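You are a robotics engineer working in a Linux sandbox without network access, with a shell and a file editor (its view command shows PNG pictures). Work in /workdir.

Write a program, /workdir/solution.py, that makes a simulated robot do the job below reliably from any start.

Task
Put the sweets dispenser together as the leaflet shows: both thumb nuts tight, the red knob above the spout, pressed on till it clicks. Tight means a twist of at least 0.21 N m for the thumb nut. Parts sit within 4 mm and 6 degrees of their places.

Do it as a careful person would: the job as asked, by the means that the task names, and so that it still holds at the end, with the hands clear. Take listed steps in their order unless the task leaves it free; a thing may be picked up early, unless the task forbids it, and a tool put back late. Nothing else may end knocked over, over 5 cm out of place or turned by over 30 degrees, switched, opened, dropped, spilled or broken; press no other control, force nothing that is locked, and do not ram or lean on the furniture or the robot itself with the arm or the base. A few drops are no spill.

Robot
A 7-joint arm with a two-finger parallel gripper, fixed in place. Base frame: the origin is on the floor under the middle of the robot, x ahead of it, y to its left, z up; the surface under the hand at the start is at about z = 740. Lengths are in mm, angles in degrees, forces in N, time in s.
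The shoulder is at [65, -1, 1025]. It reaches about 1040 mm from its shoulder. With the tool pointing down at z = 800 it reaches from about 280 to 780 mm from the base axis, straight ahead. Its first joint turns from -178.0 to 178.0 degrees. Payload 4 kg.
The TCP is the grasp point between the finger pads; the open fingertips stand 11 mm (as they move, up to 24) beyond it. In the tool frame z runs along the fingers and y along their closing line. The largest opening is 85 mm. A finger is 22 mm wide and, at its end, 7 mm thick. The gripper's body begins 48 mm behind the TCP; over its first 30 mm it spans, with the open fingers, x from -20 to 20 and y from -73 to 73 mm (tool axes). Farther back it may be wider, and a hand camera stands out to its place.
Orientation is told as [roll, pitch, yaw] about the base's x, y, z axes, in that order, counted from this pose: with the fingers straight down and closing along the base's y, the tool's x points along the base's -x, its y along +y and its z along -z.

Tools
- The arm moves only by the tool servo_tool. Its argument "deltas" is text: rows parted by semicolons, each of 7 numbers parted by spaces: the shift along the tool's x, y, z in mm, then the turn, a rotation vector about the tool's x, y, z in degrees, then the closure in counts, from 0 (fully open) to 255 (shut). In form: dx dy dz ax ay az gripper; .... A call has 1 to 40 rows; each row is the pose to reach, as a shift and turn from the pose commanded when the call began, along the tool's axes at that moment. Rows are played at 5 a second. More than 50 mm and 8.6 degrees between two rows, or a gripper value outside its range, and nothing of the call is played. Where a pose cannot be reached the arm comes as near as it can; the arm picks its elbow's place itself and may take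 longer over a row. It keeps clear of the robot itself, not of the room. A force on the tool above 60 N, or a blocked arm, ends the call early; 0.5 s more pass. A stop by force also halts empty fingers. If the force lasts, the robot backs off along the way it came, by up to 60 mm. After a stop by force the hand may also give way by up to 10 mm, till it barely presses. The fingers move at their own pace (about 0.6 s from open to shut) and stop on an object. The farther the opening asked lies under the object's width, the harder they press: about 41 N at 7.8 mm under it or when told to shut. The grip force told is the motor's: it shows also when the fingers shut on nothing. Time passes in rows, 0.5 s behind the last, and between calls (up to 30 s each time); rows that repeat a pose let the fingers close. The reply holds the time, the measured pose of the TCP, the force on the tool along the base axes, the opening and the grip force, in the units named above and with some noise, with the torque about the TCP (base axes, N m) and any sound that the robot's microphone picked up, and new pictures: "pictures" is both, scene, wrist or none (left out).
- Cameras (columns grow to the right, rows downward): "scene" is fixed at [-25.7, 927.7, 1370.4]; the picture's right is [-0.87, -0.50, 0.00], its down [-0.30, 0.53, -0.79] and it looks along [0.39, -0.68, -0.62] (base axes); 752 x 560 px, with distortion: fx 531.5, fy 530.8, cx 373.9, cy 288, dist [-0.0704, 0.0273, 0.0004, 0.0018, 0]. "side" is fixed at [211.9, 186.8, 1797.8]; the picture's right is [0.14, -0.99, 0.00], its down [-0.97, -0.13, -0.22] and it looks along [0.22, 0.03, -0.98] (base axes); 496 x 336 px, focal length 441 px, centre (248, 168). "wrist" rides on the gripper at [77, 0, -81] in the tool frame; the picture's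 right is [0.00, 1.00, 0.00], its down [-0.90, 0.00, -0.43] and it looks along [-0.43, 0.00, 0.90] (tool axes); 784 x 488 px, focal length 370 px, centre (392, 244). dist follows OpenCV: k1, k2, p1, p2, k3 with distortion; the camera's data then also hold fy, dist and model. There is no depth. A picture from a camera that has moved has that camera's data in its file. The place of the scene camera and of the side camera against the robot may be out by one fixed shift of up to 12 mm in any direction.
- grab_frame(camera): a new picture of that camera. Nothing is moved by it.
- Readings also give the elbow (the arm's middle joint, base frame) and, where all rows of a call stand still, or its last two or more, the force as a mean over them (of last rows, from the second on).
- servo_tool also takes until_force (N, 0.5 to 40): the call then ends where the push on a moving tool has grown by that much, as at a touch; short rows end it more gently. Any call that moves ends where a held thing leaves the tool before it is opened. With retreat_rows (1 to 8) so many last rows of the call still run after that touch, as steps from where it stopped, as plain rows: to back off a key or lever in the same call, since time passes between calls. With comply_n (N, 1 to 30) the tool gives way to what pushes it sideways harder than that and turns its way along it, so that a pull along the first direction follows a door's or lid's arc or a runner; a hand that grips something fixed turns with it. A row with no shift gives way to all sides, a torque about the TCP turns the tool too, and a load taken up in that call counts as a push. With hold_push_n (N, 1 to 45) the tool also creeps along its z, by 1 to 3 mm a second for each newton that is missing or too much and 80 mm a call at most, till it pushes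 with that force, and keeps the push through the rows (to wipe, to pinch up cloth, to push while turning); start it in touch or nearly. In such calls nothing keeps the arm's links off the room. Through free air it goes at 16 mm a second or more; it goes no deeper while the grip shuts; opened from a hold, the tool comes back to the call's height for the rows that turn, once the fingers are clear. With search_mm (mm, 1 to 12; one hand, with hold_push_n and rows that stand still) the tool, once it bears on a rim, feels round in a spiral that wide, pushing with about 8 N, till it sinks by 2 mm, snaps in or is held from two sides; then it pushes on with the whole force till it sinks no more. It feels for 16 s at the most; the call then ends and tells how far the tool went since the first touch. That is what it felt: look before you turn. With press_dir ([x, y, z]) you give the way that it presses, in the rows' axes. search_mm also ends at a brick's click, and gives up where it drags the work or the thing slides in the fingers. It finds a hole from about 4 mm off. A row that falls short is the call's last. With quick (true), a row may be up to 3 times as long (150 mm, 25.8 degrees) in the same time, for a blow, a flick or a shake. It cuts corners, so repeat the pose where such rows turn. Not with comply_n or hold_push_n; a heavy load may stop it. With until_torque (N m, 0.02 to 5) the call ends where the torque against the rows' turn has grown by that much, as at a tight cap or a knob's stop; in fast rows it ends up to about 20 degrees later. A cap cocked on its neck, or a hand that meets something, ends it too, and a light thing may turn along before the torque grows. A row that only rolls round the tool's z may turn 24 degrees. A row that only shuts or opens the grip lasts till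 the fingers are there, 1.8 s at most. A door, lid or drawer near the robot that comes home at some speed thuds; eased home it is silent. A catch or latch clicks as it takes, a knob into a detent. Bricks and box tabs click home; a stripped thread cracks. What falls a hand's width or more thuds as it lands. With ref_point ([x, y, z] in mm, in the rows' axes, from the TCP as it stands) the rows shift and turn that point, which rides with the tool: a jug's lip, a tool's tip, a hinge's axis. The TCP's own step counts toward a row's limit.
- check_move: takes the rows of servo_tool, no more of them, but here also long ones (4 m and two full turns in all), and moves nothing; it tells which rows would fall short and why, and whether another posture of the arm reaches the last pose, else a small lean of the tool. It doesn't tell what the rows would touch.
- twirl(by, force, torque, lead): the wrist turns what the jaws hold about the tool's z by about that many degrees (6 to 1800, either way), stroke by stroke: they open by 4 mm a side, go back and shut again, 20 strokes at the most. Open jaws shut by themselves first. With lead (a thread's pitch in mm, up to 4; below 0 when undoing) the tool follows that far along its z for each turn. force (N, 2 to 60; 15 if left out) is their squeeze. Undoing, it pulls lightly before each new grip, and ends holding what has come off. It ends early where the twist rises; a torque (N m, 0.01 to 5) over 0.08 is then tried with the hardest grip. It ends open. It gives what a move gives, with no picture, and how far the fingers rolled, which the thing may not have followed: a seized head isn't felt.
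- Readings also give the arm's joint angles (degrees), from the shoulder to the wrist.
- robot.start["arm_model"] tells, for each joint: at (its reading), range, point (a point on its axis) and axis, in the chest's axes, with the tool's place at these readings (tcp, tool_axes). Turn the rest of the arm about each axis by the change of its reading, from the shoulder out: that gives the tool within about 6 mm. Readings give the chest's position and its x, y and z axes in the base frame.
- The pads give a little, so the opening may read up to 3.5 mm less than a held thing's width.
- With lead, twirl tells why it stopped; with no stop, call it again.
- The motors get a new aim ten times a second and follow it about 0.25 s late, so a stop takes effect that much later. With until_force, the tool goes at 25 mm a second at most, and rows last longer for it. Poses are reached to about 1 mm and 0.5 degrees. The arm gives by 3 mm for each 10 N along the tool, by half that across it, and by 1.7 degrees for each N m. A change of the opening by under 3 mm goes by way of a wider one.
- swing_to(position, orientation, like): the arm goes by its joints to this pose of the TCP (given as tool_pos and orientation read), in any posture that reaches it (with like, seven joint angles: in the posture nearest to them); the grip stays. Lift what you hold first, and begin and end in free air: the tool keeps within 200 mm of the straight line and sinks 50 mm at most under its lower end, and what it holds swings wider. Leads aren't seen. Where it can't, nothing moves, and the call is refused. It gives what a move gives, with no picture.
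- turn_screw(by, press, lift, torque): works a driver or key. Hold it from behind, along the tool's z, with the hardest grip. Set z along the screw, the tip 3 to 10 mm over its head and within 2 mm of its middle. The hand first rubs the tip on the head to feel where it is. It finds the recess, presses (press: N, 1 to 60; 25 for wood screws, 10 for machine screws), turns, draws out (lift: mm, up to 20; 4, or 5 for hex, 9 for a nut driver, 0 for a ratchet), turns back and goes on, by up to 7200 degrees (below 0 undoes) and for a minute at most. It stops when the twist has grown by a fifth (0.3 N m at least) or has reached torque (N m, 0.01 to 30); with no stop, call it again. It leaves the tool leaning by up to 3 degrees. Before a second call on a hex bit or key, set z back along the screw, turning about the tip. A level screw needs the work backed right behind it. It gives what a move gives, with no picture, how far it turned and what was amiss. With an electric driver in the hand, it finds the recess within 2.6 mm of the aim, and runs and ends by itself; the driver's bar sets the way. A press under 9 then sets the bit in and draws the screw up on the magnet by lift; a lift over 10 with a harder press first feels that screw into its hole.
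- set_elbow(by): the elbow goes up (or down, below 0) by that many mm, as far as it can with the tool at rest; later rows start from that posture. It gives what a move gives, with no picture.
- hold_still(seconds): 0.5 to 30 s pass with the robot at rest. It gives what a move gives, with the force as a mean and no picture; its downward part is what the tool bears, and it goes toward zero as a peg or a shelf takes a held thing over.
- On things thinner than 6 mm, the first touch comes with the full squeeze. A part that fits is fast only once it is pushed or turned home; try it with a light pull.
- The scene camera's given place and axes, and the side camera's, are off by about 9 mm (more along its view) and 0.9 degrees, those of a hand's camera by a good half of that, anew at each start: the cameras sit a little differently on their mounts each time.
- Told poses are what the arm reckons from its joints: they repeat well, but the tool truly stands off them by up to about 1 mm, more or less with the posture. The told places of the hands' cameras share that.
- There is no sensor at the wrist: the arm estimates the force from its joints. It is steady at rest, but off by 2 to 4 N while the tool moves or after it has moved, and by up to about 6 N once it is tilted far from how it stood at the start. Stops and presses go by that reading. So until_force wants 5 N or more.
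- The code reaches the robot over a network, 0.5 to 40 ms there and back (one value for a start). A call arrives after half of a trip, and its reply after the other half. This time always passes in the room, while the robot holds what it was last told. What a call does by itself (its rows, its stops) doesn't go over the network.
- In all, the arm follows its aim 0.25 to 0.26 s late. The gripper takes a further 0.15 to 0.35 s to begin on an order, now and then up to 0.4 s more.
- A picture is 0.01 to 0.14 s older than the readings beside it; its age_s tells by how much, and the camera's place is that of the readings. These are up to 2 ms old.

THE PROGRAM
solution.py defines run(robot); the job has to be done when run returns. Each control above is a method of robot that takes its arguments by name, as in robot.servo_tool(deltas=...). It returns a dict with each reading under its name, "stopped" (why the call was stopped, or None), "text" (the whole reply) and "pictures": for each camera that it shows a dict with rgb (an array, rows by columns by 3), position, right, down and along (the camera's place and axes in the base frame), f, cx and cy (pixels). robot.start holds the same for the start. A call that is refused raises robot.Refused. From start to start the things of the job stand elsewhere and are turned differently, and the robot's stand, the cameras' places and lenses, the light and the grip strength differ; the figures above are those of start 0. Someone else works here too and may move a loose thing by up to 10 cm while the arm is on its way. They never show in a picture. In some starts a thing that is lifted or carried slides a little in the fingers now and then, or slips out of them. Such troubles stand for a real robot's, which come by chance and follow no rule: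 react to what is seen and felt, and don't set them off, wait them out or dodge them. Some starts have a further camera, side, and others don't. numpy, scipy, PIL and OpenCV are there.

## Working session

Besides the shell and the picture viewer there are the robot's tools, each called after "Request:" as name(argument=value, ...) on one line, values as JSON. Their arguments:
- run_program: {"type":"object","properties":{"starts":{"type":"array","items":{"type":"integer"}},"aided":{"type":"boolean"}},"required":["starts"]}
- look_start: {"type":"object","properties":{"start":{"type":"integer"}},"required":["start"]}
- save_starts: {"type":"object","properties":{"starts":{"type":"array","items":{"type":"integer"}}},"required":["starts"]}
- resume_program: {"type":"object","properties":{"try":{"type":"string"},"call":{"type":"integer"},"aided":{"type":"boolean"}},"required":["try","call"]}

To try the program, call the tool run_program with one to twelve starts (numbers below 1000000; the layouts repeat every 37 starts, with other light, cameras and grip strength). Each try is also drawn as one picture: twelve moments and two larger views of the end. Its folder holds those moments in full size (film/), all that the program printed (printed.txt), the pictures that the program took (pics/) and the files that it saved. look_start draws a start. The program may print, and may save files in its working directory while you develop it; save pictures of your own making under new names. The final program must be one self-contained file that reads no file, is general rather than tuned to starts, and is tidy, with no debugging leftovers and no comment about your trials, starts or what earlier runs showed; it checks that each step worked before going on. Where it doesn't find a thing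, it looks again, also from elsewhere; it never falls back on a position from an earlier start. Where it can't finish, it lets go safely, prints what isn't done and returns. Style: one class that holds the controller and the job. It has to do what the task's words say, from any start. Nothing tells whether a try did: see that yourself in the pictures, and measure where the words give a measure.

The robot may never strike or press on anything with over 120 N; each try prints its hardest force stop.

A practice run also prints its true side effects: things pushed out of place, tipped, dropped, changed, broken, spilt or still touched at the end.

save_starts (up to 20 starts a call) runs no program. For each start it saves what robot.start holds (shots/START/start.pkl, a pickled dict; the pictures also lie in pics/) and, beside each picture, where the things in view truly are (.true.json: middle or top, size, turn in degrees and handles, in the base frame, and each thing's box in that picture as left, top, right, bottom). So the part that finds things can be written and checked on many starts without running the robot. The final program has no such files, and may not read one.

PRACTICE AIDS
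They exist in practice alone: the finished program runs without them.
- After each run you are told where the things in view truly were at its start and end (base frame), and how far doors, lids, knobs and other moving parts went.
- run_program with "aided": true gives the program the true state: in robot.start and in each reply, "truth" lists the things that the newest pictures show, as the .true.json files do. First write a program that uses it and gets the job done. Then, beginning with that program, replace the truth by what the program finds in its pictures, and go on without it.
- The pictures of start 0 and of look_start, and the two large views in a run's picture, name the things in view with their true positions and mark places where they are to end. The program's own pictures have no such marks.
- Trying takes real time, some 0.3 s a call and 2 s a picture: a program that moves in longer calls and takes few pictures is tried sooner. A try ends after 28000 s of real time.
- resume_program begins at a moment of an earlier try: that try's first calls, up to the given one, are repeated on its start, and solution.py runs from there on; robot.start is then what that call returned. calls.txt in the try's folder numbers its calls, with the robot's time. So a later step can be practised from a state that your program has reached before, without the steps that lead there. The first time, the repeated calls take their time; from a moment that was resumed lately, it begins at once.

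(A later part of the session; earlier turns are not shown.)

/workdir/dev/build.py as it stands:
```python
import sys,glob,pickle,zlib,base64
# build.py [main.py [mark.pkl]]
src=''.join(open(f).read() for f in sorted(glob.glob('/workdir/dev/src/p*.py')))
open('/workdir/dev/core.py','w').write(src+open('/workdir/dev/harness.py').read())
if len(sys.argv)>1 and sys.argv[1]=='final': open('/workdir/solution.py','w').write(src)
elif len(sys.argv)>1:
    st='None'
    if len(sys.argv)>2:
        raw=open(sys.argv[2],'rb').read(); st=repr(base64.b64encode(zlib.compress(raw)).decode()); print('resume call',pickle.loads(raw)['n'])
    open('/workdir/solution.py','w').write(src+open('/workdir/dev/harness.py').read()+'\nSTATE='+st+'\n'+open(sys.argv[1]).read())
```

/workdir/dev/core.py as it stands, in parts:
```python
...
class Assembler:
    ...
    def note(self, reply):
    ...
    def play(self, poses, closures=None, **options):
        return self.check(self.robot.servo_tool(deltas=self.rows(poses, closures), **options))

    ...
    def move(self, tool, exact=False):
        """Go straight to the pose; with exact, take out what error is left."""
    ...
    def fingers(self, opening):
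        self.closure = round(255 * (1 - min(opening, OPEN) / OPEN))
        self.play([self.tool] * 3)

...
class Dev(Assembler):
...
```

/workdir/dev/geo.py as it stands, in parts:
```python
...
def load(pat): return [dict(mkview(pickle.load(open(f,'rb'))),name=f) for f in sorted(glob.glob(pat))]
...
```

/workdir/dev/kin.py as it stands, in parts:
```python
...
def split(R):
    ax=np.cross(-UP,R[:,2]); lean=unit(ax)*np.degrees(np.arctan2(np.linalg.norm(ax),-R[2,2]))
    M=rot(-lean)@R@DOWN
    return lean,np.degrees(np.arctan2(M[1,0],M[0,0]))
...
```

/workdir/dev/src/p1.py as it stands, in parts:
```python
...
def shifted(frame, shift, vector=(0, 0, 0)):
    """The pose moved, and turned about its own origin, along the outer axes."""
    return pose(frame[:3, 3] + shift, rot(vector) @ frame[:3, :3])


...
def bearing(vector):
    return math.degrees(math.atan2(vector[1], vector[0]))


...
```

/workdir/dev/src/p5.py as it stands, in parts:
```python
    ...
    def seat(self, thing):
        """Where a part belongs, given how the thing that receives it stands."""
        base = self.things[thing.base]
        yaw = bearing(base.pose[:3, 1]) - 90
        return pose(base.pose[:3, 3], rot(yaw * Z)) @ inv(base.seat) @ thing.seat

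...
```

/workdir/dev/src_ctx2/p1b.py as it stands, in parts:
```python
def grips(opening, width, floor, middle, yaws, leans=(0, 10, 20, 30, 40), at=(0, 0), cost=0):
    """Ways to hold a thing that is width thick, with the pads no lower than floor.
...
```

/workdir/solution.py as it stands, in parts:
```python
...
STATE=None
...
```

Request:
run_program(starts=[3,4,6,8,9,12,15,19,22,27], aided=true)

```text
start 3: the program ran to its end; ended at 911 s after 481 calls; force stops 0; side effects: none; picture: runs/032_start3/film.png
truly, at the start (base frame, mm): catch dish middle [342.0, 319.0, 751.0], turned 31.0 degrees; wheel housing middle [271.0, 385.0, 766.0], turned 35.0 degrees; paddle wheel middle [276.0, 666.0, 759.0], turned -57.0 degrees; sweets hopper middle [242.0, 820.0, 797.0], turned 42.0 degrees; hopper baffle middle [507.0, 308.0, 770.0], turned -48.0 degrees; hopper lid middle [626.0, 411.0, 754.0], turned -31.0 degrees; sweets ticket middle [625.0, 157.0, 770.0], turned -29.0 degrees; thumb nut middle [218.0, 463.0, 747.0], turned 54.0 degrees; thumb nut middle [687.0, 306.0, 747.0], turned 49.0 degrees; dispenser knob middle [788.0, 126.0, 752.0], turned 121.0 degrees; ticket rest middle [626.0, 159.0, 748.0], turned -29.0 degrees
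truly, at the end (base frame, mm): catch dish middle [355.0, 454.0, 761.0], turned -45.0 degrees; wheel housing middle [424.0, 524.0, 836.0], turned -45.0 degrees; paddle wheel middle [418.0, 518.0, 840.0], turned -44.0 degrees; sweets hopper middle [424.0, 524.0, 921.0], turned 135.0 degrees; hopper baffle middle [424.0, 523.0, 938.0], turned -45.0 degrees; hopper lid middle [424.0, 523.0, 984.0], turned 135.0 degrees; sweets ticket middle [425.0, 523.0, 1007.0], turned -45.0 degrees; thumb nut middle [355.0, 592.0, 876.0], turned 119.0 degrees; thumb nut middle [493.0, 454.0, 876.0], turned -32.0 degrees; dispenser knob middle [391.0, 490.0, 840.0], turned -44.0 degrees; dispenser stand middle [393.0, 492.0, 808.0], turned -45.0 degrees; leaflet middle [641.0, 709.0, 873.0], turned -44.0 degrees
placed 10 ['Setback: the wheel is not where it was.']

start 4: the program ran to its end; ended at 1058 s after 564 calls; force stops 0; side effects: none; picture: runs/032_start4/film.png
truly, at the start (base frame, mm): catch dish middle [573.0, 336.0, 751.0], turned -49.0 degrees; wheel housing middle [163.0, 442.0, 766.0], turned 95.0 degrees; paddle wheel middle [59.0, 560.0, 759.0], turned -27.0 degrees; sweets hopper middle [235.0, 717.0, 797.0], turned -88.0 degrees; hopper baffle middle [477.0, 226.0, 770.0], turned -76.0 degrees; hopper lid middle [669.0, 221.0, 754.0], turned -45.0 degrees; sweets ticket middle [574.0, 24.0, 770.0], turned -28.0 degrees; thumb nut middle [247.0, 324.0, 747.0], turned -158.0 degrees; thumb nut middle [216.0, 529.0, 747.0], turned -171.0 degrees; dispenser knob middle [809.0, 251.0, 752.0], turned -67.0 degrees; ticket rest middle [575.0, 26.0, 748.0], turned -28.0 degrees; dispenser stand middle [393.0, 422.0, 808.0], turned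 -45.0 degrees
truly, at the end (base frame, mm): catch dish middle [347.0, 377.0, 761.0], turned 140.0 degrees; wheel housing middle [410.0, 451.0, 836.0], turned 140.0 degrees; paddle wheel middle [403.0, 443.0, 840.0], turned -40.0 degrees; sweets hopper middle [410.0, 451.0, 921.0], turned -41.0 degrees; hopper baffle middle [477.0, 226.0, 770.0], turned -76.0 degrees; hopper lid middle [669.0, 221.0, 754.0], turned -45.0 degrees; sweets ticket middle [574.0, 24.0, 770.0], turned -28.0 degrees; thumb nut middle [337.0, 514.0, 876.0], turned -81.0 degrees; thumb nut middle [216.0, 529.0, 747.0], turned -171.0 degrees; dispenser knob middle [809.0, 251.0, 752.0], turned -67.0 degrees; dispenser stand middle [382.0, 418.0, 808.0], turned -41.0 degrees; leaflet middle [634.0, 625.0, 873.0], turned -44.0 degrees
placed 4 ['Setback: the left nut slipped out of the fingers.', 'Setback: the left nut is not where it was.', 'Setback: the left nut slipped out of the fingers.', 'Setback: the left nut slipped out of the fingers.', 'Setback: the left nut is not where it was.', 'Setback: the left nut cannot be made out.', 'Setback: the left nut slipped out of the fingers.', 'Setback: the left nut slipped out of the fingers.', 'Setback: the left nut slipped out of the fingers.', 'Stopped, as the left nut does not get into its place. Not in place: left nut, right nut, knob, baffle, lid, ticket.']

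start 6: the program ran to its end; ended at 905 s after 473 calls; force stops 0; side effects: none; picture: runs/032_start6/film.png
truly, at the start (base frame, mm): catch dish middle [626.0, 54.0, 751.0], turned -14.0 degrees; wheel housing middle [473.0, 558.0, 766.0], turned -134.0 degrees; paddle wheel middle [182.0, 502.0, 759.0], turned -4.0 degrees; sweets hopper middle [266.0, 753.0, 797.0], turned -135.0 degrees; hopper baffle middle [813.0, 281.0, 770.0], turned -60.0 degrees; hopper lid middle [670.0, 354.0, 754.0], turned 130.0 degrees; sweets ticket middle [651.0, 173.0, 770.0], turned -14.0 degrees; thumb nut middle [316.0, 546.0, 747.0], turned 68.0 degrees; thumb nut middle [544.0, 134.0, 747.0], turned 153.0 degrees; dispenser knob middle [770.0, 139.0, 752.0], turned -9.0 degrees; dispenser stand middle [429.0, 387.0, 808.0], turned -45.0 degrees
truly, at the end (base frame, mm): catch dish middle [392.0, 348.0, 761.0], turned -45.0 degrees; wheel housing middle [460.0, 418.0, 836.0], turned 135.0 degrees; paddle wheel middle [454.0, 412.0, 840.0], turned -45.0 degrees; sweets hopper middle [459.0, 418.0, 921.0], turned -45.0 degrees; hopper baffle middle [459.0, 418.0, 938.0], turned -44.0 degrees; hopper lid middle [459.0, 419.0, 984.0], turned -44.0 degrees; sweets ticket middle [459.0, 418.0, 1007.0], turned 135.0 degrees; thumb nut middle [391.0, 486.0, 876.0], turned 140.0 degrees; thumb nut middle [528.0, 349.0, 876.0], turned 106.0 degrees; dispenser knob middle [426.0, 385.0, 840.0], turned -45.0 degrees; dispenser stand middle [429.0, 386.0, 808.0], turned -45.0 degrees; leaflet middle [616.0, 677.0, 873.0], turned -44.0 degrees
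placed 10 []

start 8: the program ran to its end; ended at 1405 s after 857 calls; force stops 0; side effects: none; picture: runs/032_start8/film.png
truly, at the start (base frame, mm): catch dish middle [542.0, 216.0, 751.0], turned 128.0 degrees; wheel housing middle [302.0, 214.0, 766.0], turned 32.0 degrees; paddle wheel middle [75.0, 460.0, 759.0], turned -7.0 degrees; sweets hopper middle [295.0, 623.0, 797.0], turned 155.0 degrees; hopper baffle middle [715.0, 248.0, 770.0], turned 83.0 degrees; hopper lid middle [652.0, 328.0, 754.0], turned 44.0 degrees; sweets ticket middle [536.0, -13.0, 770.0], turned -35.0 degrees; thumb nut middle [225.0, 306.0, 747.0], turned 127.0 degrees; thumb nut middle [423.0, 121.0, 747.0], turned -127.0 degrees; dispenser knob middle [791.0, 147.0, 752.0], turned 137.0 degrees; dispenser stand middle [393.0, 351.0, 808.0], turned -45.0 degrees
truly, at the end (base frame, mm): catch dish middle [355.0, 313.0, 761.0], turned -45.0 degrees; wheel housing middle [424.0, 381.0, 836.0], turned -45.0 degrees; paddle wheel middle [419.0, 375.0, 840.0], turned -45.0 degrees; sweets hopper middle [424.0, 382.0, 921.0], turned 135.0 degrees; hopper baffle middle [423.0, 381.0, 938.0], turned 135.0 degrees; hopper lid middle [424.0, 381.0, 984.0], turned 135.0 degrees; sweets ticket middle [536.0, -13.0, 770.0], turned -35.0 degrees; thumb nut middle [356.0, 450.0, 876.0], turned -163.0 degrees; thumb nut middle [492.0, 313.0, 876.0], turned -179.0 degrees; dispenser knob middle [392.0, 348.0, 840.0], turned -45.0 degrees
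placed 9 ['Setback: the dish is not where it was.', 'Setback: the ticket cannot be made out.', 'Setback: the ticket cannot be made out.', 'Setback: the ticket cannot be made out.', 'Setback: the ticket cannot be made out.', 'Setback: the ticket cannot be made out.', 'Setback: the ticket cannot be made out.', 'Setback: the ticket cannot be made out.', 'Setback: the ticket cannot be made out.', 'Setback: the ticket cannot be made out.', 'Setback: the ticket cannot be made out.', 'Stopped, as the ticket does not get into its place. Not in place: ticket.']

start 9: the program ran to its end; ended at 110 s after 70 calls; force stops 0; side effects: none; picture: runs/032_start9/film.png
truly, at the start (base frame, mm): catch dish middle [201.0, 320.0, 751.0], turned -176.0 degrees; wheel housing middle [115.0, 377.0, 766.0], turned -42.0 degrees; paddle wheel middle [76.0, 523.0, 759.0], turned -62.0 degrees; sweets hopper middle [227.0, 647.0, 797.0], turned -97.0 degrees; hopper baffle middle [535.0, 14.0, 770.0], turned 38.0 degrees; hopper lid middle [539.0, 432.0, 754.0], turned 144.0 degrees; sweets ticket middle [566.0, 110.0, 770.0], turned -51.0 degrees; thumb nut middle [159.0, 456.0, 747.0], turned 3.0 degrees; thumb nut middle [651.0, 264.0, 747.0], turned 101.0 degrees; dispenser knob middle [614.0, -27.0, 752.0], turned 56.0 degrees; ticket rest middle [567.0, 111.0, 748.0], turned -51.0 degrees
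truly, at the end (base frame, mm): catch dish middle [201.0, 320.0, 751.0], turned -176.0 degrees; wheel housing middle [115.0, 377.0, 766.0], turned -42.0 degrees; paddle wheel middle [76.0, 523.0, 759.0], turned -62.0 degrees; sweets hopper middle [227.0, 647.0, 797.0], turned -97.0 degrees; hopper baffle middle [535.0, 14.0, 770.0], turned 38.0 degrees; hopper lid middle [539.0, 432.0, 754.0], turned 144.0 degrees; sweets ticket middle [566.0, 110.0, 770.0], turned -51.0 degrees; thumb nut middle [159.0, 456.0, 747.0], turned 3.0 degrees; thumb nut middle [651.0, 264.0, 747.0], turned 101.0 degrees; dispenser knob middle [614.0, -27.0, 752.0], turned 56.0 degrees; ticket rest middle [567.0, 111.0, 748.0], turned -51.0 degrees
placed 0 ['Stopped, as the housing is nowhere to be seen. Not in place: dish, housing, wheel, hopper, left nut, right nut, knob, baffle, lid, ticket.']

start 12: the program ran to its end; ended at 1023 s after 546 calls; force stops 0; side effects: none; picture: runs/032_start12/film.png
truly, at the start (base frame, mm): catch dish middle [379.0, 166.0, 751.0], turned -46.0 degrees; wheel housing middle [492.0, 467.0, 766.0], turned -82.0 degrees; paddle wheel middle [232.0, 379.0, 759.0], turned -29.0 degrees; sweets hopper middle [336.0, 617.0, 797.0], turned 74.0 degrees; hopper baffle middle [771.0, 166.0, 770.0], turned 81.0 degrees; hopper lid middle [618.0, 144.0, 754.0], turned 120.0 degrees; sweets ticket middle [747.0, 8.0, 770.0], turned -76.0 degrees; thumb nut middle [254.0, 249.0, 747.0], turned -169.0 degrees; thumb nut middle [554.0, 51.0, 747.0], turned 128.0 degrees; dispenser knob middle [630.0, 289.0, 752.0], turned 7.0 degrees; ticket rest middle [749.0, 8.0, 748.0], turned -76.0 degrees; dispenser stand middle [429.0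, 316.0, 808.0], turned -45.0 degrees
truly, at the end (base frame, mm): catch dish middle [391.0, 275.0, 761.0], turned 134.0 degrees; wheel housing middle [461.0, 344.0, 836.0], turned -45.0 degrees; paddle wheel middle [455.0, 338.0, 840.0], turned -46.0 degrees; sweets hopper middle [462.0, 344.0, 921.0], turned -45.0 degrees; hopper baffle middle [462.0, 344.0, 938.0], turned 134.0 degrees; hopper lid middle [461.0, 344.0, 984.0], turned 135.0 degrees; sweets ticket middle [461.0, 345.0, 1007.0], turned -45.0 degrees; thumb nut middle [392.0, 413.0, 876.0], turned -73.0 degrees; thumb nut middle [528.0, 275.0, 876.0], turned 75.0 degrees; dispenser knob middle [428.0, 311.0, 840.0], turned 134.0 degrees; dispenser stand middle [429.0, 314.0, 808.0], turned -45.0 degrees; leaflet middle [703.0, 488.0, 873.0], turned -44.0 degrees
placed 10 ['Setback: the housing slipped out of the fingers.']

start 15: the program ran to its end; ended at 1003 s after 557 calls; force stops 0; side effects: none; picture: runs/032_start15/film.png
truly, at the start (base frame, mm): catch dish middle [467.0, -466.0, 751.0], turned 97.0 degrees; wheel housing middle [316.0, -8.0, 766.0], turned -108.0 degrees; paddle wheel middle [498.0, 293.0, 759.0], turned -40.0 degrees; sweets hopper middle [631.0, 293.0, 797.0], turned -101.0 degrees; hopper baffle middle [602.0, -442.0, 770.0], turned -166.0 degrees; hopper lid middle [595.0, -227.0, 754.0], turned -158.0 degrees; sweets ticket middle [415.0, -371.0, 770.0], turned -89.0 degrees; thumb nut middle [310.0, 79.0, 747.0], turned -84.0 degrees; thumb nut middle [361.0, -401.0, 747.0], turned -66.0 degrees; dispenser knob middle [313.0, -181.0, 752.0], turned -17.0 degrees; dispenser stand middle [476.0, -30.0, 808.0], turned -90.0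 degrees
truly, at the end (base frame, mm): catch dish middle [422.0, -29.0, 761.0], turned 89.0 degrees; wheel housing middle [520.0, -31.0, 836.0], turned -90.0 degrees; paddle wheel middle [512.0, -31.0, 840.0], turned -90.0 degrees; sweets hopper middle [520.0, -30.0, 921.0], turned 90.0 degrees; hopper baffle middle [521.0, -30.0, 938.0], turned -91.0 degrees; hopper lid middle [521.0, -30.0, 984.0], turned 90.0 degrees; sweets ticket middle [522.0, -30.0, 1007.0], turned -90.0 degrees; thumb nut middle [519.0, -127.0, 876.0], turned -176.0 degrees; thumb nut middle [520.0, 67.0, 876.0], turned 20.0 degrees; dispenser knob middle [474.0, -31.0, 840.0], turned 90.0 degrees; dispenser stand middle [476.0, -30.0, 808.0], turned -90.0 degrees; leaflet middle [817.0, -154.0, 873.0], turned -96.0 degrees
placed 10 ['Setback: there is no free way for the arm.', 'Setback: the knob is not where it was.', 'Setback: the ticket cannot be made out.']

start 19: the program ran to its end; ended at 900 s after 480 calls; force stops 0; side effects: none; picture: runs/032_start19/film.png
truly, at the start (base frame, mm): catch dish middle [322.0, 5.0, 751.0], turned 143.0 degrees; wheel housing middle [641.0, 65.0, 766.0], turned 145.0 degrees; paddle wheel middle [331.0, 187.0, 759.0], turned -70.0 degrees; sweets hopper middle [559.0, 180.0, 797.0], turned 15.0 degrees; hopper baffle middle [470.0, -240.0, 770.0], turned -111.0 degrees; hopper lid middle [639.0, -64.0, 754.0], turned -93.0 degrees; sweets ticket middle [325.0, -432.0, 770.0], turned -70.0 degrees; thumb nut middle [330.0, -112.0, 747.0], turned 27.0 degrees; thumb nut middle [559.0, -204.0, 747.0], turned -4.0 degrees; dispenser knob middle [596.0, -360.0, 752.0], turned -179.0 degrees; ticket rest middle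 [327.0, -431.0, 748.0], turned -70.0 degrees
truly, at the end (base frame, mm): catch dish middle [421.0, -29.0, 761.0], turned -90.0 degrees; wheel housing middle [520.0, -31.0, 836.0], turned 90.0 degrees; paddle wheel middle [512.0, -31.0, 840.0], turned -90.0 degrees; sweets hopper middle [520.0, -31.0, 921.0], turned -90.0 degrees; hopper baffle middle [519.0, -31.0, 938.0], turned -90.0 degrees; hopper lid middle [520.0, -31.0, 984.0], turned -90.0 degrees; sweets ticket middle [520.0, -30.0, 1007.0], turned -90.0 degrees; thumb nut middle [519.0, -127.0, 876.0], turned -38.0 degrees; thumb nut middle [520.0, 67.0, 876.0], turned 110.0 degrees; dispenser knob middle [473.0, -31.0, 840.0], turned -90.0 degrees; dispenser stand middle [476.0, -30.0, 808.0], turned -90.0 degrees; leaflet middle [803.0, -53.0, 873.0], turned -91.0 degrees
placed 10 []

start 22: the program ran to its end; ended at 1024 s after 554 calls; force stops 0; side effects: none; picture: runs/032_start22/film.png
truly, at the start (base frame, mm): catch dish middle [352.0, -119.0, 751.0], turned -140.0 degrees; wheel housing middle [511.0, 300.0, 766.0], turned 50.0 degrees; paddle wheel middle [436.0, 420.0, 759.0], turned -83.0 degrees; sweets hopper middle [631.0, 63.0, 797.0], turned 90.0 degrees; hopper baffle middle [626.0, -343.0, 770.0], turned 68.0 degrees; hopper lid middle [463.0, -191.0, 754.0], turned -96.0 degrees; sweets ticket middle [343.0, -235.0, 770.0], turned -126.0 degrees; thumb nut middle [302.0, 32.0, 747.0], turned 152.0 degrees; thumb nut middle [307.0, -35.0, 747.0], turned 85.0 degrees; dispenser knob middle [485.0, -348.0, 752.0], turned 7.0 degrees; dispenser stand middle [477.0, 70.0, 808.0], turned -90.0 degrees; ticket rest middle [344.0, -236.0, 748.0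], turned -126.0 degrees; leaflet middle [788.0, 145.0, 873.0], turned -90.0 degrees
truly, at the end (base frame, mm): catch dish middle [410.0, 75.0, 761.0], turned 95.0 degrees; wheel housing middle [508.0, 84.0, 836.0], turned 95.0 degrees; paddle wheel middle [498.0, 83.0, 840.0], turned -85.0 degrees; sweets hopper middle [508.0, 84.0, 921.0], turned 95.0 degrees; hopper baffle middle [626.0, -343.0, 770.0], turned 68.0 degrees; hopper lid middle [463.0, -191.0, 754.0], turned -96.0 degrees; sweets ticket middle [343.0, -235.0, 770.0], turned -126.0 degrees; thumb nut middle [500.0, 180.0, 876.0], turned -100.0 degrees; thumb nut middle [307.0, -35.0, 747.0], turned 85.0 degrees; dispenser knob middle [485.0, -348.0, 752.0], turned 7.0 degrees; dispenser stand middle [465.0, 80.0, 808.0], turned -85.0 degrees; leaflet middle [788.0, 145.0, 873.0], turned -90.0 degrees
placed 4 ['Setback: the left nut slipped out of the fingers.', 'Setback: the left nut is not where it was.', 'Setback: the left nut slipped out of the fingers.', 'Setback: the left nut slipped out of the fingers.', 'Setback: the left nut slipped out of the fingers.', 'Setback: the left nut slipped out of the fingers.', 'Setback: the left nut slipped out of the fingers.', 'Setback: the left nut slipped out of the fingers.', 'Stopped, as the left nut does not get into its place. Not in place: left nut, right nut, knob, baffle, lid, ticket.']

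start 27: the program ran to its end; ended at 1140 s after 625 calls; force stops 0; side effects: none; picture: runs/032_start27/film.png
truly, at the start (base frame, mm): catch dish middle [612.0, 349.0, 751.0], turned 39.0 degrees; wheel housing middle [296.0, 623.0, 766.0], turned 24.0 degrees; paddle wheel middle [178.0, 550.0, 759.0], turned -48.0 degrees; sweets hopper middle [470.0, 564.0, 797.0], turned 135.0 degrees; hopper baffle middle [565.0, 109.0, 770.0], turned -63.0 degrees; hopper lid middle [762.0, 280.0, 754.0], turned -40.0 degrees; sweets ticket middle [665.0, 187.0, 770.0], turned -28.0 degrees; thumb nut middle [263.0, 304.0, 747.0], turned 159.0 degrees; thumb nut middle [121.0, 421.0, 747.0], turned -156.0 degrees; dispenser knob middle [534.0, 231.0, 752.0], turned -98.0 degrees; dispenser stand middle [394.0, 422.0, 808.0], turned -45.0 degrees
truly, at the end (base frame, mm): catch dish middle [355.0, 383.0, 761.0], turned 135.0 degrees; wheel housing middle [424.0, 452.0, 836.0], turned -45.0 degrees; paddle wheel middle [417.0, 445.0, 840.0], turned -46.0 degrees; sweets hopper middle [426.0, 453.0, 921.0], turned 135.0 degrees; hopper baffle middle [565.0, 109.0, 770.0], turned -63.0 degrees; hopper lid middle [762.0, 280.0, 754.0], turned -40.0 degrees; sweets ticket middle [665.0, 187.0, 770.0], turned -28.0 degrees; thumb nut middle [356.0, 521.0, 876.0], turned -163.0 degrees; thumb nut middle [316.0, 439.0, 757.0], turned 159.0 degrees; dispenser knob middle [534.0, 231.0, 752.0], turned -98.0 degrees; dispenser stand middle [393.0, 422.0, 808.0], turned -45.0 degrees
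placed 5 ['Setback: the housing is not where it was.', 'Setback: the housing is not where it was.', 'Setback: the housing is not where it was.', 'Setback: the left nut slipped out of the fingers.', 'Setback: the right nut slipped out of the fingers.', 'Setback: the right nut cannot be gripped where it lies.', 'Setback: the right nut cannot be gripped where it lies.', 'Setback: the right nut cannot be gripped where it lies.', 'Setback: the right nut cannot be gripped where it lies.', 'Setback: the right nut cannot be gripped where it lies.', 'Setback: the right nut cannot be gripped where it lies.', 'Setback: the right nut cannot be gripped where it lies.']
```

```bash
cd /workdir/runs; for s in 4 22 27; do echo "#### $s"; sed -n '/mark left nut/,$p' 032_start$s/log.txt | grep -v 'follow_stand' | cut -c1-170 | sed 's/  */ /g' | head -34; done
```

```text
#### 4
== mark left nut193 call 193 t 281.3 cpu 43
 find left nut v[86, 87] 1.35 at [248. 324. 747.] up [ 0. -0. 1.] yaw -0 err [ 1. -0. 0.] tyaw -158.0 tilt 0
 plan left nut 11 (grip 0 w28, 0, 0) cpu 0
 v088 place_again left nut 0.80 d [-0.4 -0.2 0. ] [0. 0. 0.] err [ 1. -0.4 0.4] yaw 7.7 tilt 0
 v089 place_again left nut 0.67 d [-0.1 0.3 0. ] [0. 0. 0.] err [ 0.9 -0.1 0.4] yaw 7.7 tilt 0
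 v090 place_again left nut 0.55 d [-0.5 0.5 -0. ] [0. 0. 0.] err [ 0.3 0.5 -0.6] yaw 8.7 tilt 1
 v091 inspect left nut 0.42 d [-0.2 -0.2 -0.3] [0.1 0.4 0. ] err [ 0.8 -0.3 -0. ] yaw 8.2 tilt 1
 v092 inspect left nut 0.48 d [ 0.4 -0.3 1.4] [-0.1 -0.3 -0. ] err [ 1.3 -0.3 -0.8] yaw 8.2 tilt 1
 v093 inspect left nut 0.17 d [-0.1 -0.4 -0.2] [-0.1 -0. 0. ] err [ 0.8 -0.5 -4.9] yaw 8.2 tilt 1
 v094 inspect left nut 0.16 d [-0.1 -0.4 -0. ] [-0.1 0. 0. ] err [ 0.8 -0.4 -7.2] yaw 8.2 tilt 1
 v095 inspect left nut 0.23 d [-0.2 -0.1 -0.5] [0. 0.2 0. ] err [ 0.8 -0.2 -10.1] yaw 8.2 tilt 1
 v096 inspect left nut 0.48 d [-0. -0.3 0.2] [ 0. -0.1 0. ] err [ 1.9 -0.7 -0.6] yaw 8.2 tilt 2
 v097 inspect left nut 0.52 d [ 0.7 -0.1 1.9] [-0.1 -0.5 -0. ] err [ 2.5 -0.5 -1.4] yaw 8.2 tilt 2
 v098 inspect left nut 0.20 d [-0.2 -0.2 -0.3] [-0. 0.1 -0. ] err [ 1.7 -0.7 -6.1] yaw 8.2 tilt 2
 v099 inspect left nut 0.20 d [-0.7 -0.2 -1.6] [0. 0.4 0. ] err [ 1.2 -0.6 -9.9] yaw 8.2 tilt 2
 v100 inspect left nut 0.27 d [-0.1 -0.2 0. ] [-0. 0.1 0. ] err [ 1.8 -0.7 -10.8] yaw 8.2 tilt 2
 offer True short 6.0 [-2.6, -1.2, 1.1]
 v103 confirm left nut 0.80 d [ 0.2 -0.6 0.3] [0. 0.3 0.1] err [ 1.7 -0.1 -0.6] yaw 10.0 tilt 0
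 seated True [ 0.6 -0.3 0.3] [0.8 0.3]
 at t 676.0 call 296 tool [356. 521. 954.] open 32.9
== mark left nut298 call 298 t 678.8 cpu 46
 seated True [ 0.2 -0.8 0.7] [1. 1.5]
 plan left nut 30 (grip 0 w28, 1, 0) cpu 0
 v108 place_again left nut 0.72 d [ 0.1 0.4 -0. ] [ 0. -0. 0.] err [ 1.1 0.5 -0.2] yaw 10.9 tilt 0
 v109 place_again left nut 0.61 d [ 0.2 -0. -0. ] [-0. -0. 0.] err [ 1.3 0.4 -0.2] yaw 10.9 tilt 0
 v110 place_again left nut 0.50 d [ 0.4 -0.2 -0. ] [-0. -0. 0.] err [ 1.7 0.2 -0.2] yaw 10.9 tilt 0
 [325 servo_tool stopped: stopped in row 2: the held thing left the tool; the commanded pose is now the measured one]
Setback: the left nut slipped out of the fingers.
 at t 710.0 call 325 tool [359. 524. 935.] open 0.0
== mark left nut327 call 327 t 712.7 cpu 48
 seated True [-0.3 -0.9 1.5] [1.6 2.1]
 plan left nut 41 (grip 0 w28, 2, 0) cpu 0
 v115 place_again left nut 0.48 d [-0.1 0.1 -0. ] [-0. -0. 0.] err [0.6 0.4 0.6] yaw 9.2 tilt 0
Setback: the left nut is not where it was.
#### 22
== mark left nut195 call 195 t 279.5 cpu 43
 find left nut v[87, 88] 1.30 at [303. 31. 747.] up [ 0. -0. 1.] yaw -1 err [ 1. -1. 0.] tyaw 152.0 tilt 0
 plan left nut None cpu 0
 plan left nut 45 (grip 14 w28, 14, 15) cpu 4
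 v089 place_again left nut 0.75 d [-0.5 -0.1 0. ] [-0. 0. 0.] err [ 0.2 -0.7 0.4] yaw -2.7 tilt 0
 v090 place_again left nut 0.69 d [-0. -0.4 -0. ] [-0. -0. -0.] err [ 0.2 -1.2 0.4] yaw -2.7 tilt 0
 v091 place_again left nut 0.50 d [-0.2 -0.3 -0. ] [-0. -0. 0.] err [-0. -0.5 -0.6] yaw -2.7 tilt 1
 at t 328.8 call 226 tool [459. 338. 825.] open 35.2
== mark left nut228 call 228 t 331.6 cpu 49
 find left nut v[92, 93] 1.31 at [445. 323. 747.] up [-0. 0. 1.] yaw 10 err [ 1. -0. 0.] tyaw -163.0 tilt 0
 plan left nut 10 (grip 0 w28, 0, 0) cpu 0
 v094 place_again left nut 0.86 d [ 0.6 -0.5 0. ] [-0. -0. 0.] err [ 1.5 -0.6 0.4] yaw -6.7 tilt 0
 v095 place_again left nut 0.72 d [-0.3 0.2 0. ] [-0. 0. 0.] err [ 1.2 -0.4 0.4] yaw -6.7 tilt 0
 v096 place_again left nut 0.58 d [ 0.9 -0.2 -0. ] [-0. -0. 0.] err [ 1.1 -1.6 -0.6] yaw -6.7 tilt 1
 v097 inspect left nut 0.53 d [ 0.2 0.3 -0.5] [0.2 0.1 0. ] err [ 0.8 -0.2 0.1] yaw -6.6 tilt 1
 v098 inspect left nut 0.59 d [ 0.2 -0.4 0.9] [-0.4 -0.3 -0. ] err [ 0.8 -0.9 -1. ] yaw -6.6 tilt 1
 v099 inspect left nut 0.27 d [0.2 0.2 0.3] [0.3 0.2 0. ] err [ 0.9 -0.3 -4.1] yaw -6.6 tilt 1
 v100 inspect left nut 0.25 d [ 0.1 0.5 -0.4] [0.2 0.1 0. ] err [ 0.8 -0.1 -7.4] yaw -6.6 tilt 1
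 v101 inspect left nut 0.27 d [ 0.1 0.1 -0.2] [-0.2 -0.2 0. ] err [ 0.8 -0.3 -9.7] yaw -6.6 tilt 1
 v102 inspect left nut 0.69 d [ 0.2 -0.1 0. ] [-0.3 -0.2 -0. ] err [ 1.5 -1.1 -0.9] yaw -7.1 tilt 1
 v103 inspect left nut 0.59 d [ 0.5 -0.6 1.7] [-0.5 -0.4 -0. ] err [ 1.8 -1.5 -1.8] yaw -7.1 tilt 1
 v104 inspect left nut 0.30 d [0.1 0. 0.1] [-0.1 0. -0. ] err [ 1.4 -1. -5.8] yaw -7.1 tilt 1
 v105 inspect left nut 0.23 d [-0. 0.1 -0.2] [ 0. -0. -0.] err [ 1.2 -0.9 -8.6] yaw -7.1 tilt 1
 v106 inspect left nut 0.36 d [-0.1 0.3 -0.6] [ 0.3 0.2 -0. ] err [ 1.2 -0.7 -11.6] yaw -7.1 tilt 1
 offer True short 4.8 [0.6, -0.6, 0.1]
 v109 confirm left nut 0.72 d [-0.4 -0.5 0.3] [0.4 0.4 0.1] err [ 0.3 -0. -0.1] yaw 14.9 tilt 0
 seated True [ 0.5 -0.4 0.3] [0.7 0.6]
 at t 741.5 call 329 tool [521. 167. 954.] open 33.6
== mark left nut331 call 331 t 744.4 cpu 51
 seated True [-0. 0.8 1.5] [1.6 3. ]
 plan left nut 27 (grip 0 w28, 2, 0) cpu 0
 v114 place_again left nut 0.72 d [-1. -0.3 -0. ] [-0. 0. -0.] err [ 0.2 -0.3 1.1] yaw -13.7 tilt 0
 v115 place_again left nut 0.59 d [ 0. -0. -0.] [-0. -0. -0.] err [ 0.2 -0.3 1.1] yaw -13.7 tilt 0
 v116 place_again left nut 0.55 d [ 0. -0.6 0. ] [-0. -0. 0.] err [ 0.2 -0.9 1.1] yaw -13.7 tilt 0
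#### 27
== mark left nut228 call 228 t 298.2 cpu 49
 find left nut v[98, 99] 1.34 at [264. 305. 747.] up [0. 0. 1.] yaw 12 err [1. 1. 0.] tyaw 159.0 tilt 0
 plan left nut 12 (grip 0 w28, 0, 0) cpu 0
 v100 place_again left nut 0.79 d [-0.1 -0.5 -0. ] [ 0. 0. -0.] err [0.6 0.4 0.4] yaw 3.0 tilt 0
 v101 place_again left nut 0.65 d [ 0.2 0.9 -0. ] [ 0. 0. -0.] err [0.8 1.3 0.4] yaw 3.0 tilt 0
 v102 place_again left nut 0.51 d [ 0.3 0.1 -0. ] [ 0. -0. -0.] err [ 0.1 1.4 -0.6] yaw 3.0 tilt 1
 [254 servo_tool stopped: stopped in row 14: the held thing left the tool; the commanded pose is now the measured one]
 [254 heard: thud]
Setback: the left nut slipped out of the fingers.
 at t 330.2 call 254 tool [ 293. 364. 1018.] open 0.0
== mark left nut256 call 256 t 332.9 cpu 51
 TRUTH moved nut [271.0, 319.0, 747.0] 122.0 0 50
 find left nut v[103, 104, 105] 1.38 at [271. 319. 746.] up [-0.01 -0.04 1. ] yaw 10 err [-0. -0. -1.] tyaw 122.0 tilt 0
 find left nut v[107, 108, 109] 1.13 at [271. 319. 746.] up [-0.02 0. 1. ] yaw 6 err [-0. 0. -1.] tyaw 122.0 tilt 0
 plan left nut 14 (grip 0 w28, 1, 0) cpu 0
 v110 place_again left nut 0.81 d [ 0.1 -0.2 -0. ] [ 0. 0. -0.] err [-0.1 -0.2 -0.6] yaw 4.5 tilt 0
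 v111 place_again left nut 0.60 d [-0.2 0.7 0. ] [-0. 0. -0.] err [-0.3 0.5 -0.6] yaw 4.5 tilt 0
 v112 place_again left nut 0.57 d [ 0.4 -0.2 -0. ] [ 0. -0. -0.] err [ 0. 0.3 -1.6] yaw 4.5 tilt 0
 v113 inspect left nut 0.56 d [ 0.1 -0.1 -0. ] [ 0.2 0.4 -0. ] err [-0.1 0.2 -0.9] yaw 4.7 tilt 1
 v114 inspect left nut 0.59 d [ 0.6 -0.2 1.8] [ 0. 0. -0.] err [ 0.4 0.1 -1.6] yaw 4.7 tilt 1
 v115 inspect left nut 0.17 d [-0. -0.1 0.1] [ 0.1 -0. 0. ] err [-0.3 0.2 -5.8] yaw 4.7 tilt 1
 v116 inspect left nut 0.22 d [-0.3 0.2 -0.4] [-0. -0.2 0. ] err [-0.6 0.5 -8.8] yaw 4.7 tilt 1
 v117 inspect left nut 0.24 d [-0.2 0.1 0.1] [0.1 0.3 0. ] err [ -0.4 0.4 -10.8] yaw 4.7 tilt 1
 v118 inspect left nut 0.60 d [ 0.1 -0. -0.1] [ 0.1 0.2 -0. ] err [-0.3 -0.3 -0.9] yaw 4.7 tilt 1
 v119 inspect left nut 0.63 d [ 0.5 -0.1 1.8] [-0. -0.1 -0. ] err [ 0.1 -0.3 -1.5] yaw 4.7 tilt 1
 v120 inspect left nut 0.17 d [0.1 0. 0.2] [ 0. -0.1 0. ] err [-0.4 -0.2 -5.6] yaw 4.7 tilt 1
 v121 inspect left nut 0.29 d [ 0.1 -0.1 -0.2] [-0. -0.1 0. ] err [-0.4 -0.3 -8.5] yaw 4.7 tilt 1
 v122 inspect left nut 0.21 d [-0.2 0.1 -0.1] [0.1 0.3 0. ] err [ -0.5 -0.1 -10.9] yaw 4.7 tilt 1
 offer True short 6.9 [-1.0, -0.4, -1.1]
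 [334 twirl stopped: the twist at the wrist rose to the torque asked for]
 [336 twirl stopped: the twist at the wrist rose to the torque asked for]
 v125 confirm left nut 0.80 d [-0.3 -0.7 -0.1] [-0.4 0.6 -0.1] err [ 0.5 -0. -2.2] yaw -2.7 tilt 0
 seated True [ 0.3 -0.8 -0.1] [0.7 0.7]
The left nut is in place.
```

```bash
cd /workdir/runs; sed -n '228,252p' 032_start4/calls.txt | cut -c1-200; for s in 3 6 8 12 15 19 27; do echo -n "$s: "; grep -c twirl 032_start$s/calls.txt; done; cat 032_start4/printed.txt | head; python3 - <<'E'
import pickle
d=pickle.load(open('/workdir/shots/4/start.pkl','rb')); print(d['text'][:1500])
E
```

```text
228 322.3 s servo_tool
229 324.2 s servo_tool
230 326.6 s servo_tool
231 329.0 s servo_tool
232 329.9 s servo_tool
233 331.4 s servo_tool
234 334.1 s servo_tool
235 335.0 s servo_tool
236 335.9 s servo_tool
237 336.8 s servo_tool
238 353.1 s servo_tool
239 368.9 s servo_tool
240 384.5 s servo_tool
241 399.9 s servo_tool
242 415.9 s servo_tool
243 431.3 s servo_tool
244 432.2 s servo_tool
245 438.5 s twirl
246 441.1 s servo_tool
247 447.4 s twirl
248 449.9 s servo_tool
249 456.2 s twirl
250 458.7 s servo_tool
251 465.3 s twirl
252 467.8 s servo_tool
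3: 9
6: 9
8: 9
12: 10
15: 8
19: 10
27: 6
placed 4 ['Setback: the left nut slipped out of the fingers.', 'Setback: the left nut is not where it was.', 'Setback: the left nut slipped out of the fingers.', 'Setback: the left nut slipped out of the fingers.', 'Setback: the left nut is not where it was.', 'Setback: the left nut cannot be made out.', 'Setback: the left nut slipped out of the fingers.', 'Setback: the left nut slipped out of the fingers.', 'Setback: the left nut slipped out of the fingers.', 'Stopped, as the left nut does not get into its place. Not in place: left nut, right nut, knob, baffle, lid, ticket.']
t: 0.0
tool_pos: [506.0, 199.0, 996.7]
orientation: [0.0, 0.0, 0.1]
force: [0.0, 0.0, 0.0]
ft_torque: [0.0, 0.0, 0.0]
gripper_width: 85.2
finger_force: 0.0
joint angles: [4.0, 30.4, -32.7, 80.1, 16.5, 74.3, 142.4]
elbow: [269.9, 9.0, 1390.0]
chest position: [0.2, -0.1, 1024.9]
chest axes: [[1.0, 0.0004, 0.0], [-0.0004, 1.0, 0.0], [0.0, 0.0, 1.0]]
```

```bash
cd /workdir/dev; cat > m12.py <<'E'
def run(robot):
    a=Dev(robot,STATE); nut=a.things['left nut']
    def rolled(angle,z=2): return shifted(a.seat(nut) @ nut.grips[0].tool, z * Z, angle * Z)
    a.fingers(33); a.move(rolled(30),exact=True)
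    for kw in (dict(force=15,torque=.33),dict(force=40,torque=.33),dict(force=15,torque=.27)):
        a.move(rolled(30)); r=a.note(robot.twirl(by=60,lead=1,**kw)); print(kw,' | '.join(l for l in r['text'].split('\n') if not l.startswith(('joint','elbow','chest','tool_pos'))))
    for rep in range(2):
        a.move(rolled(30),exact=True); a.fingers(0); print('grip',a.reply['finger_force'],a.opening,a.reply['ft_torque']); out=[]
        for k in range(14):
            a.play([rolled(30-3*(k+1))]*2); out.append((round(bearing((inv(rolled(0))@a.tool)[:3,0]),1),a.reply['ft_torque'][2],round(a.opening,1)))
        print(out); a.fingers(33)
E
python3 build.py m12.py ../runs/032_start4/mark_left_nut298.pkl
```

```text
resume call 298
```

Request:
resume_program(try="032_start4", call=298)

```text
start 4: the program ran to its end; ended at 759 s after 51 calls; force stops 0; side effects: none; picture: runs/033_start4/film.png
truly, at the start (base frame, mm): catch dish middle [573.0, 336.0, 751.0], turned -49.0 degrees; wheel housing middle [163.0, 442.0, 766.0], turned 95.0 degrees; paddle wheel middle [59.0, 560.0, 759.0], turned -27.0 degrees; sweets hopper middle [235.0, 717.0, 797.0], turned -88.0 degrees; hopper baffle middle [477.0, 226.0, 770.0], turned -76.0 degrees; hopper lid middle [669.0, 221.0, 754.0], turned -45.0 degrees; sweets ticket middle [574.0, 24.0, 770.0], turned -28.0 degrees; thumb nut middle [247.0, 324.0, 747.0], turned -158.0 degrees; thumb nut middle [216.0, 529.0, 747.0], turned -171.0 degrees; dispenser knob middle [809.0, 251.0, 752.0], turned -67.0 degrees; ticket rest middle [575.0, 26.0, 748.0], turned -28.0 degrees; dispenser stand middle [393.0, 422.0, 808.0], turned -45.0 degrees
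truly, at the end (base frame, mm): catch dish middle [355.0, 384.0, 761.0], turned 135.0 degrees; wheel housing middle [424.0, 453.0, 836.0], turned 135.0 degrees; paddle wheel middle [417.0, 446.0, 840.0], turned -44.0 degrees; sweets hopper middle [424.0, 453.0, 921.0], turned -45.0 degrees; hopper baffle middle [477.0, 226.0, 770.0], turned -76.0 degrees; hopper lid middle [669.0, 221.0, 754.0], turned -45.0 degrees; sweets ticket middle [574.0, 24.0, 770.0], turned -28.0 degrees; thumb nut middle [355.0, 521.0, 876.0], turned -87.0 degrees; thumb nut middle [216.0, 529.0, 747.0], turned -171.0 degrees; dispenser knob middle [809.0, 251.0, 752.0], turned -67.0 degrees; dispenser stand middle [393.0, 422.0, 808.0], turned -45.0 degrees; leaflet middle [634.0, 625.0, 873.0], turned -44.0 degrees
{'force': 15, 'torque': 0.33} t: 696.3 | orientation: [0.1, -0.3, -74.8] | force: [-0.4, -1.3, 2.1] | mean force: [-0.53, -1.43, 1.84] | ft_torque: [0.25, -0.01, 0.01] | gripper_width: 41.5 | finger_force: 0.1 | fingers rolled: 60.0 | strokes: 1
{'force': 40, 'torque': 0.33} t: 706.3 | orientation: [0.0, 0.1, -75.1] | force: [-2.2, -0.6, -0.4] | mean force: [-2.03, -0.34, -0.36] | ft_torque: [0.07, -0.23, 0.03] | gripper_width: 41.5 | finger_force: 0.1 | fingers rolled: 60.0 | strokes: 1
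{'force': 15, 'torque': 0.27} t: 716.5 | orientation: [0.1, 0.3, -75.1] | force: [-0.3, 0.5, 0.8] | mean force: [-0.32, 0.4, 0.91] | ft_torque: [-0.08, 0.08, 0.1] | gripper_width: 41.5 | finger_force: 0.0 | fingers rolled: 60.0 | strokes: 1
grip 19.5 27.6 [0.09, -0.01, 0.1]
[(-27.3, 0.3, 27.6), (-24.1, 0.27, 27.9), (-20.8, 0.08, 27.9), (-18.1, 0.24, 27.9), (-14.9, 0.18, 27.9), (-12.1, 0.07, 27.6), (-8.6, 0.05, 27.6), (-6.4, 0.08, 27.3), (-3.3, 0.25, 27.3), (0.1, 0.27, 27.3), (2.9, 0.27, 27.6), (6.0, 0.12, 27.6), (9.0, 0.09, 27.9), (12.0, 0.27, 27.9)]
grip 19.9 27.3 [0.23, -0.07, 0.27]
[(-27.6, 0.23, 27.6), (-23.8, 0.18, 27.6), (-21.0, 0.28, 27.9), (-17.8, 0.13, 27.9), (-15.0, 0.09, 27.9), (-12.0, 0.06, 27.6), (-9.0, 0.03, 27.6), (-5.9, 0.01, 27.3), (-3.4, 0.12, 27.3), (-0.3, 0.45, 27.3), (3.3, 0.17, 27.6), (5.7, 0.29, 27.6), (8.8, 0.22, 27.9), (12.3, 0.1, 27.9)]
```

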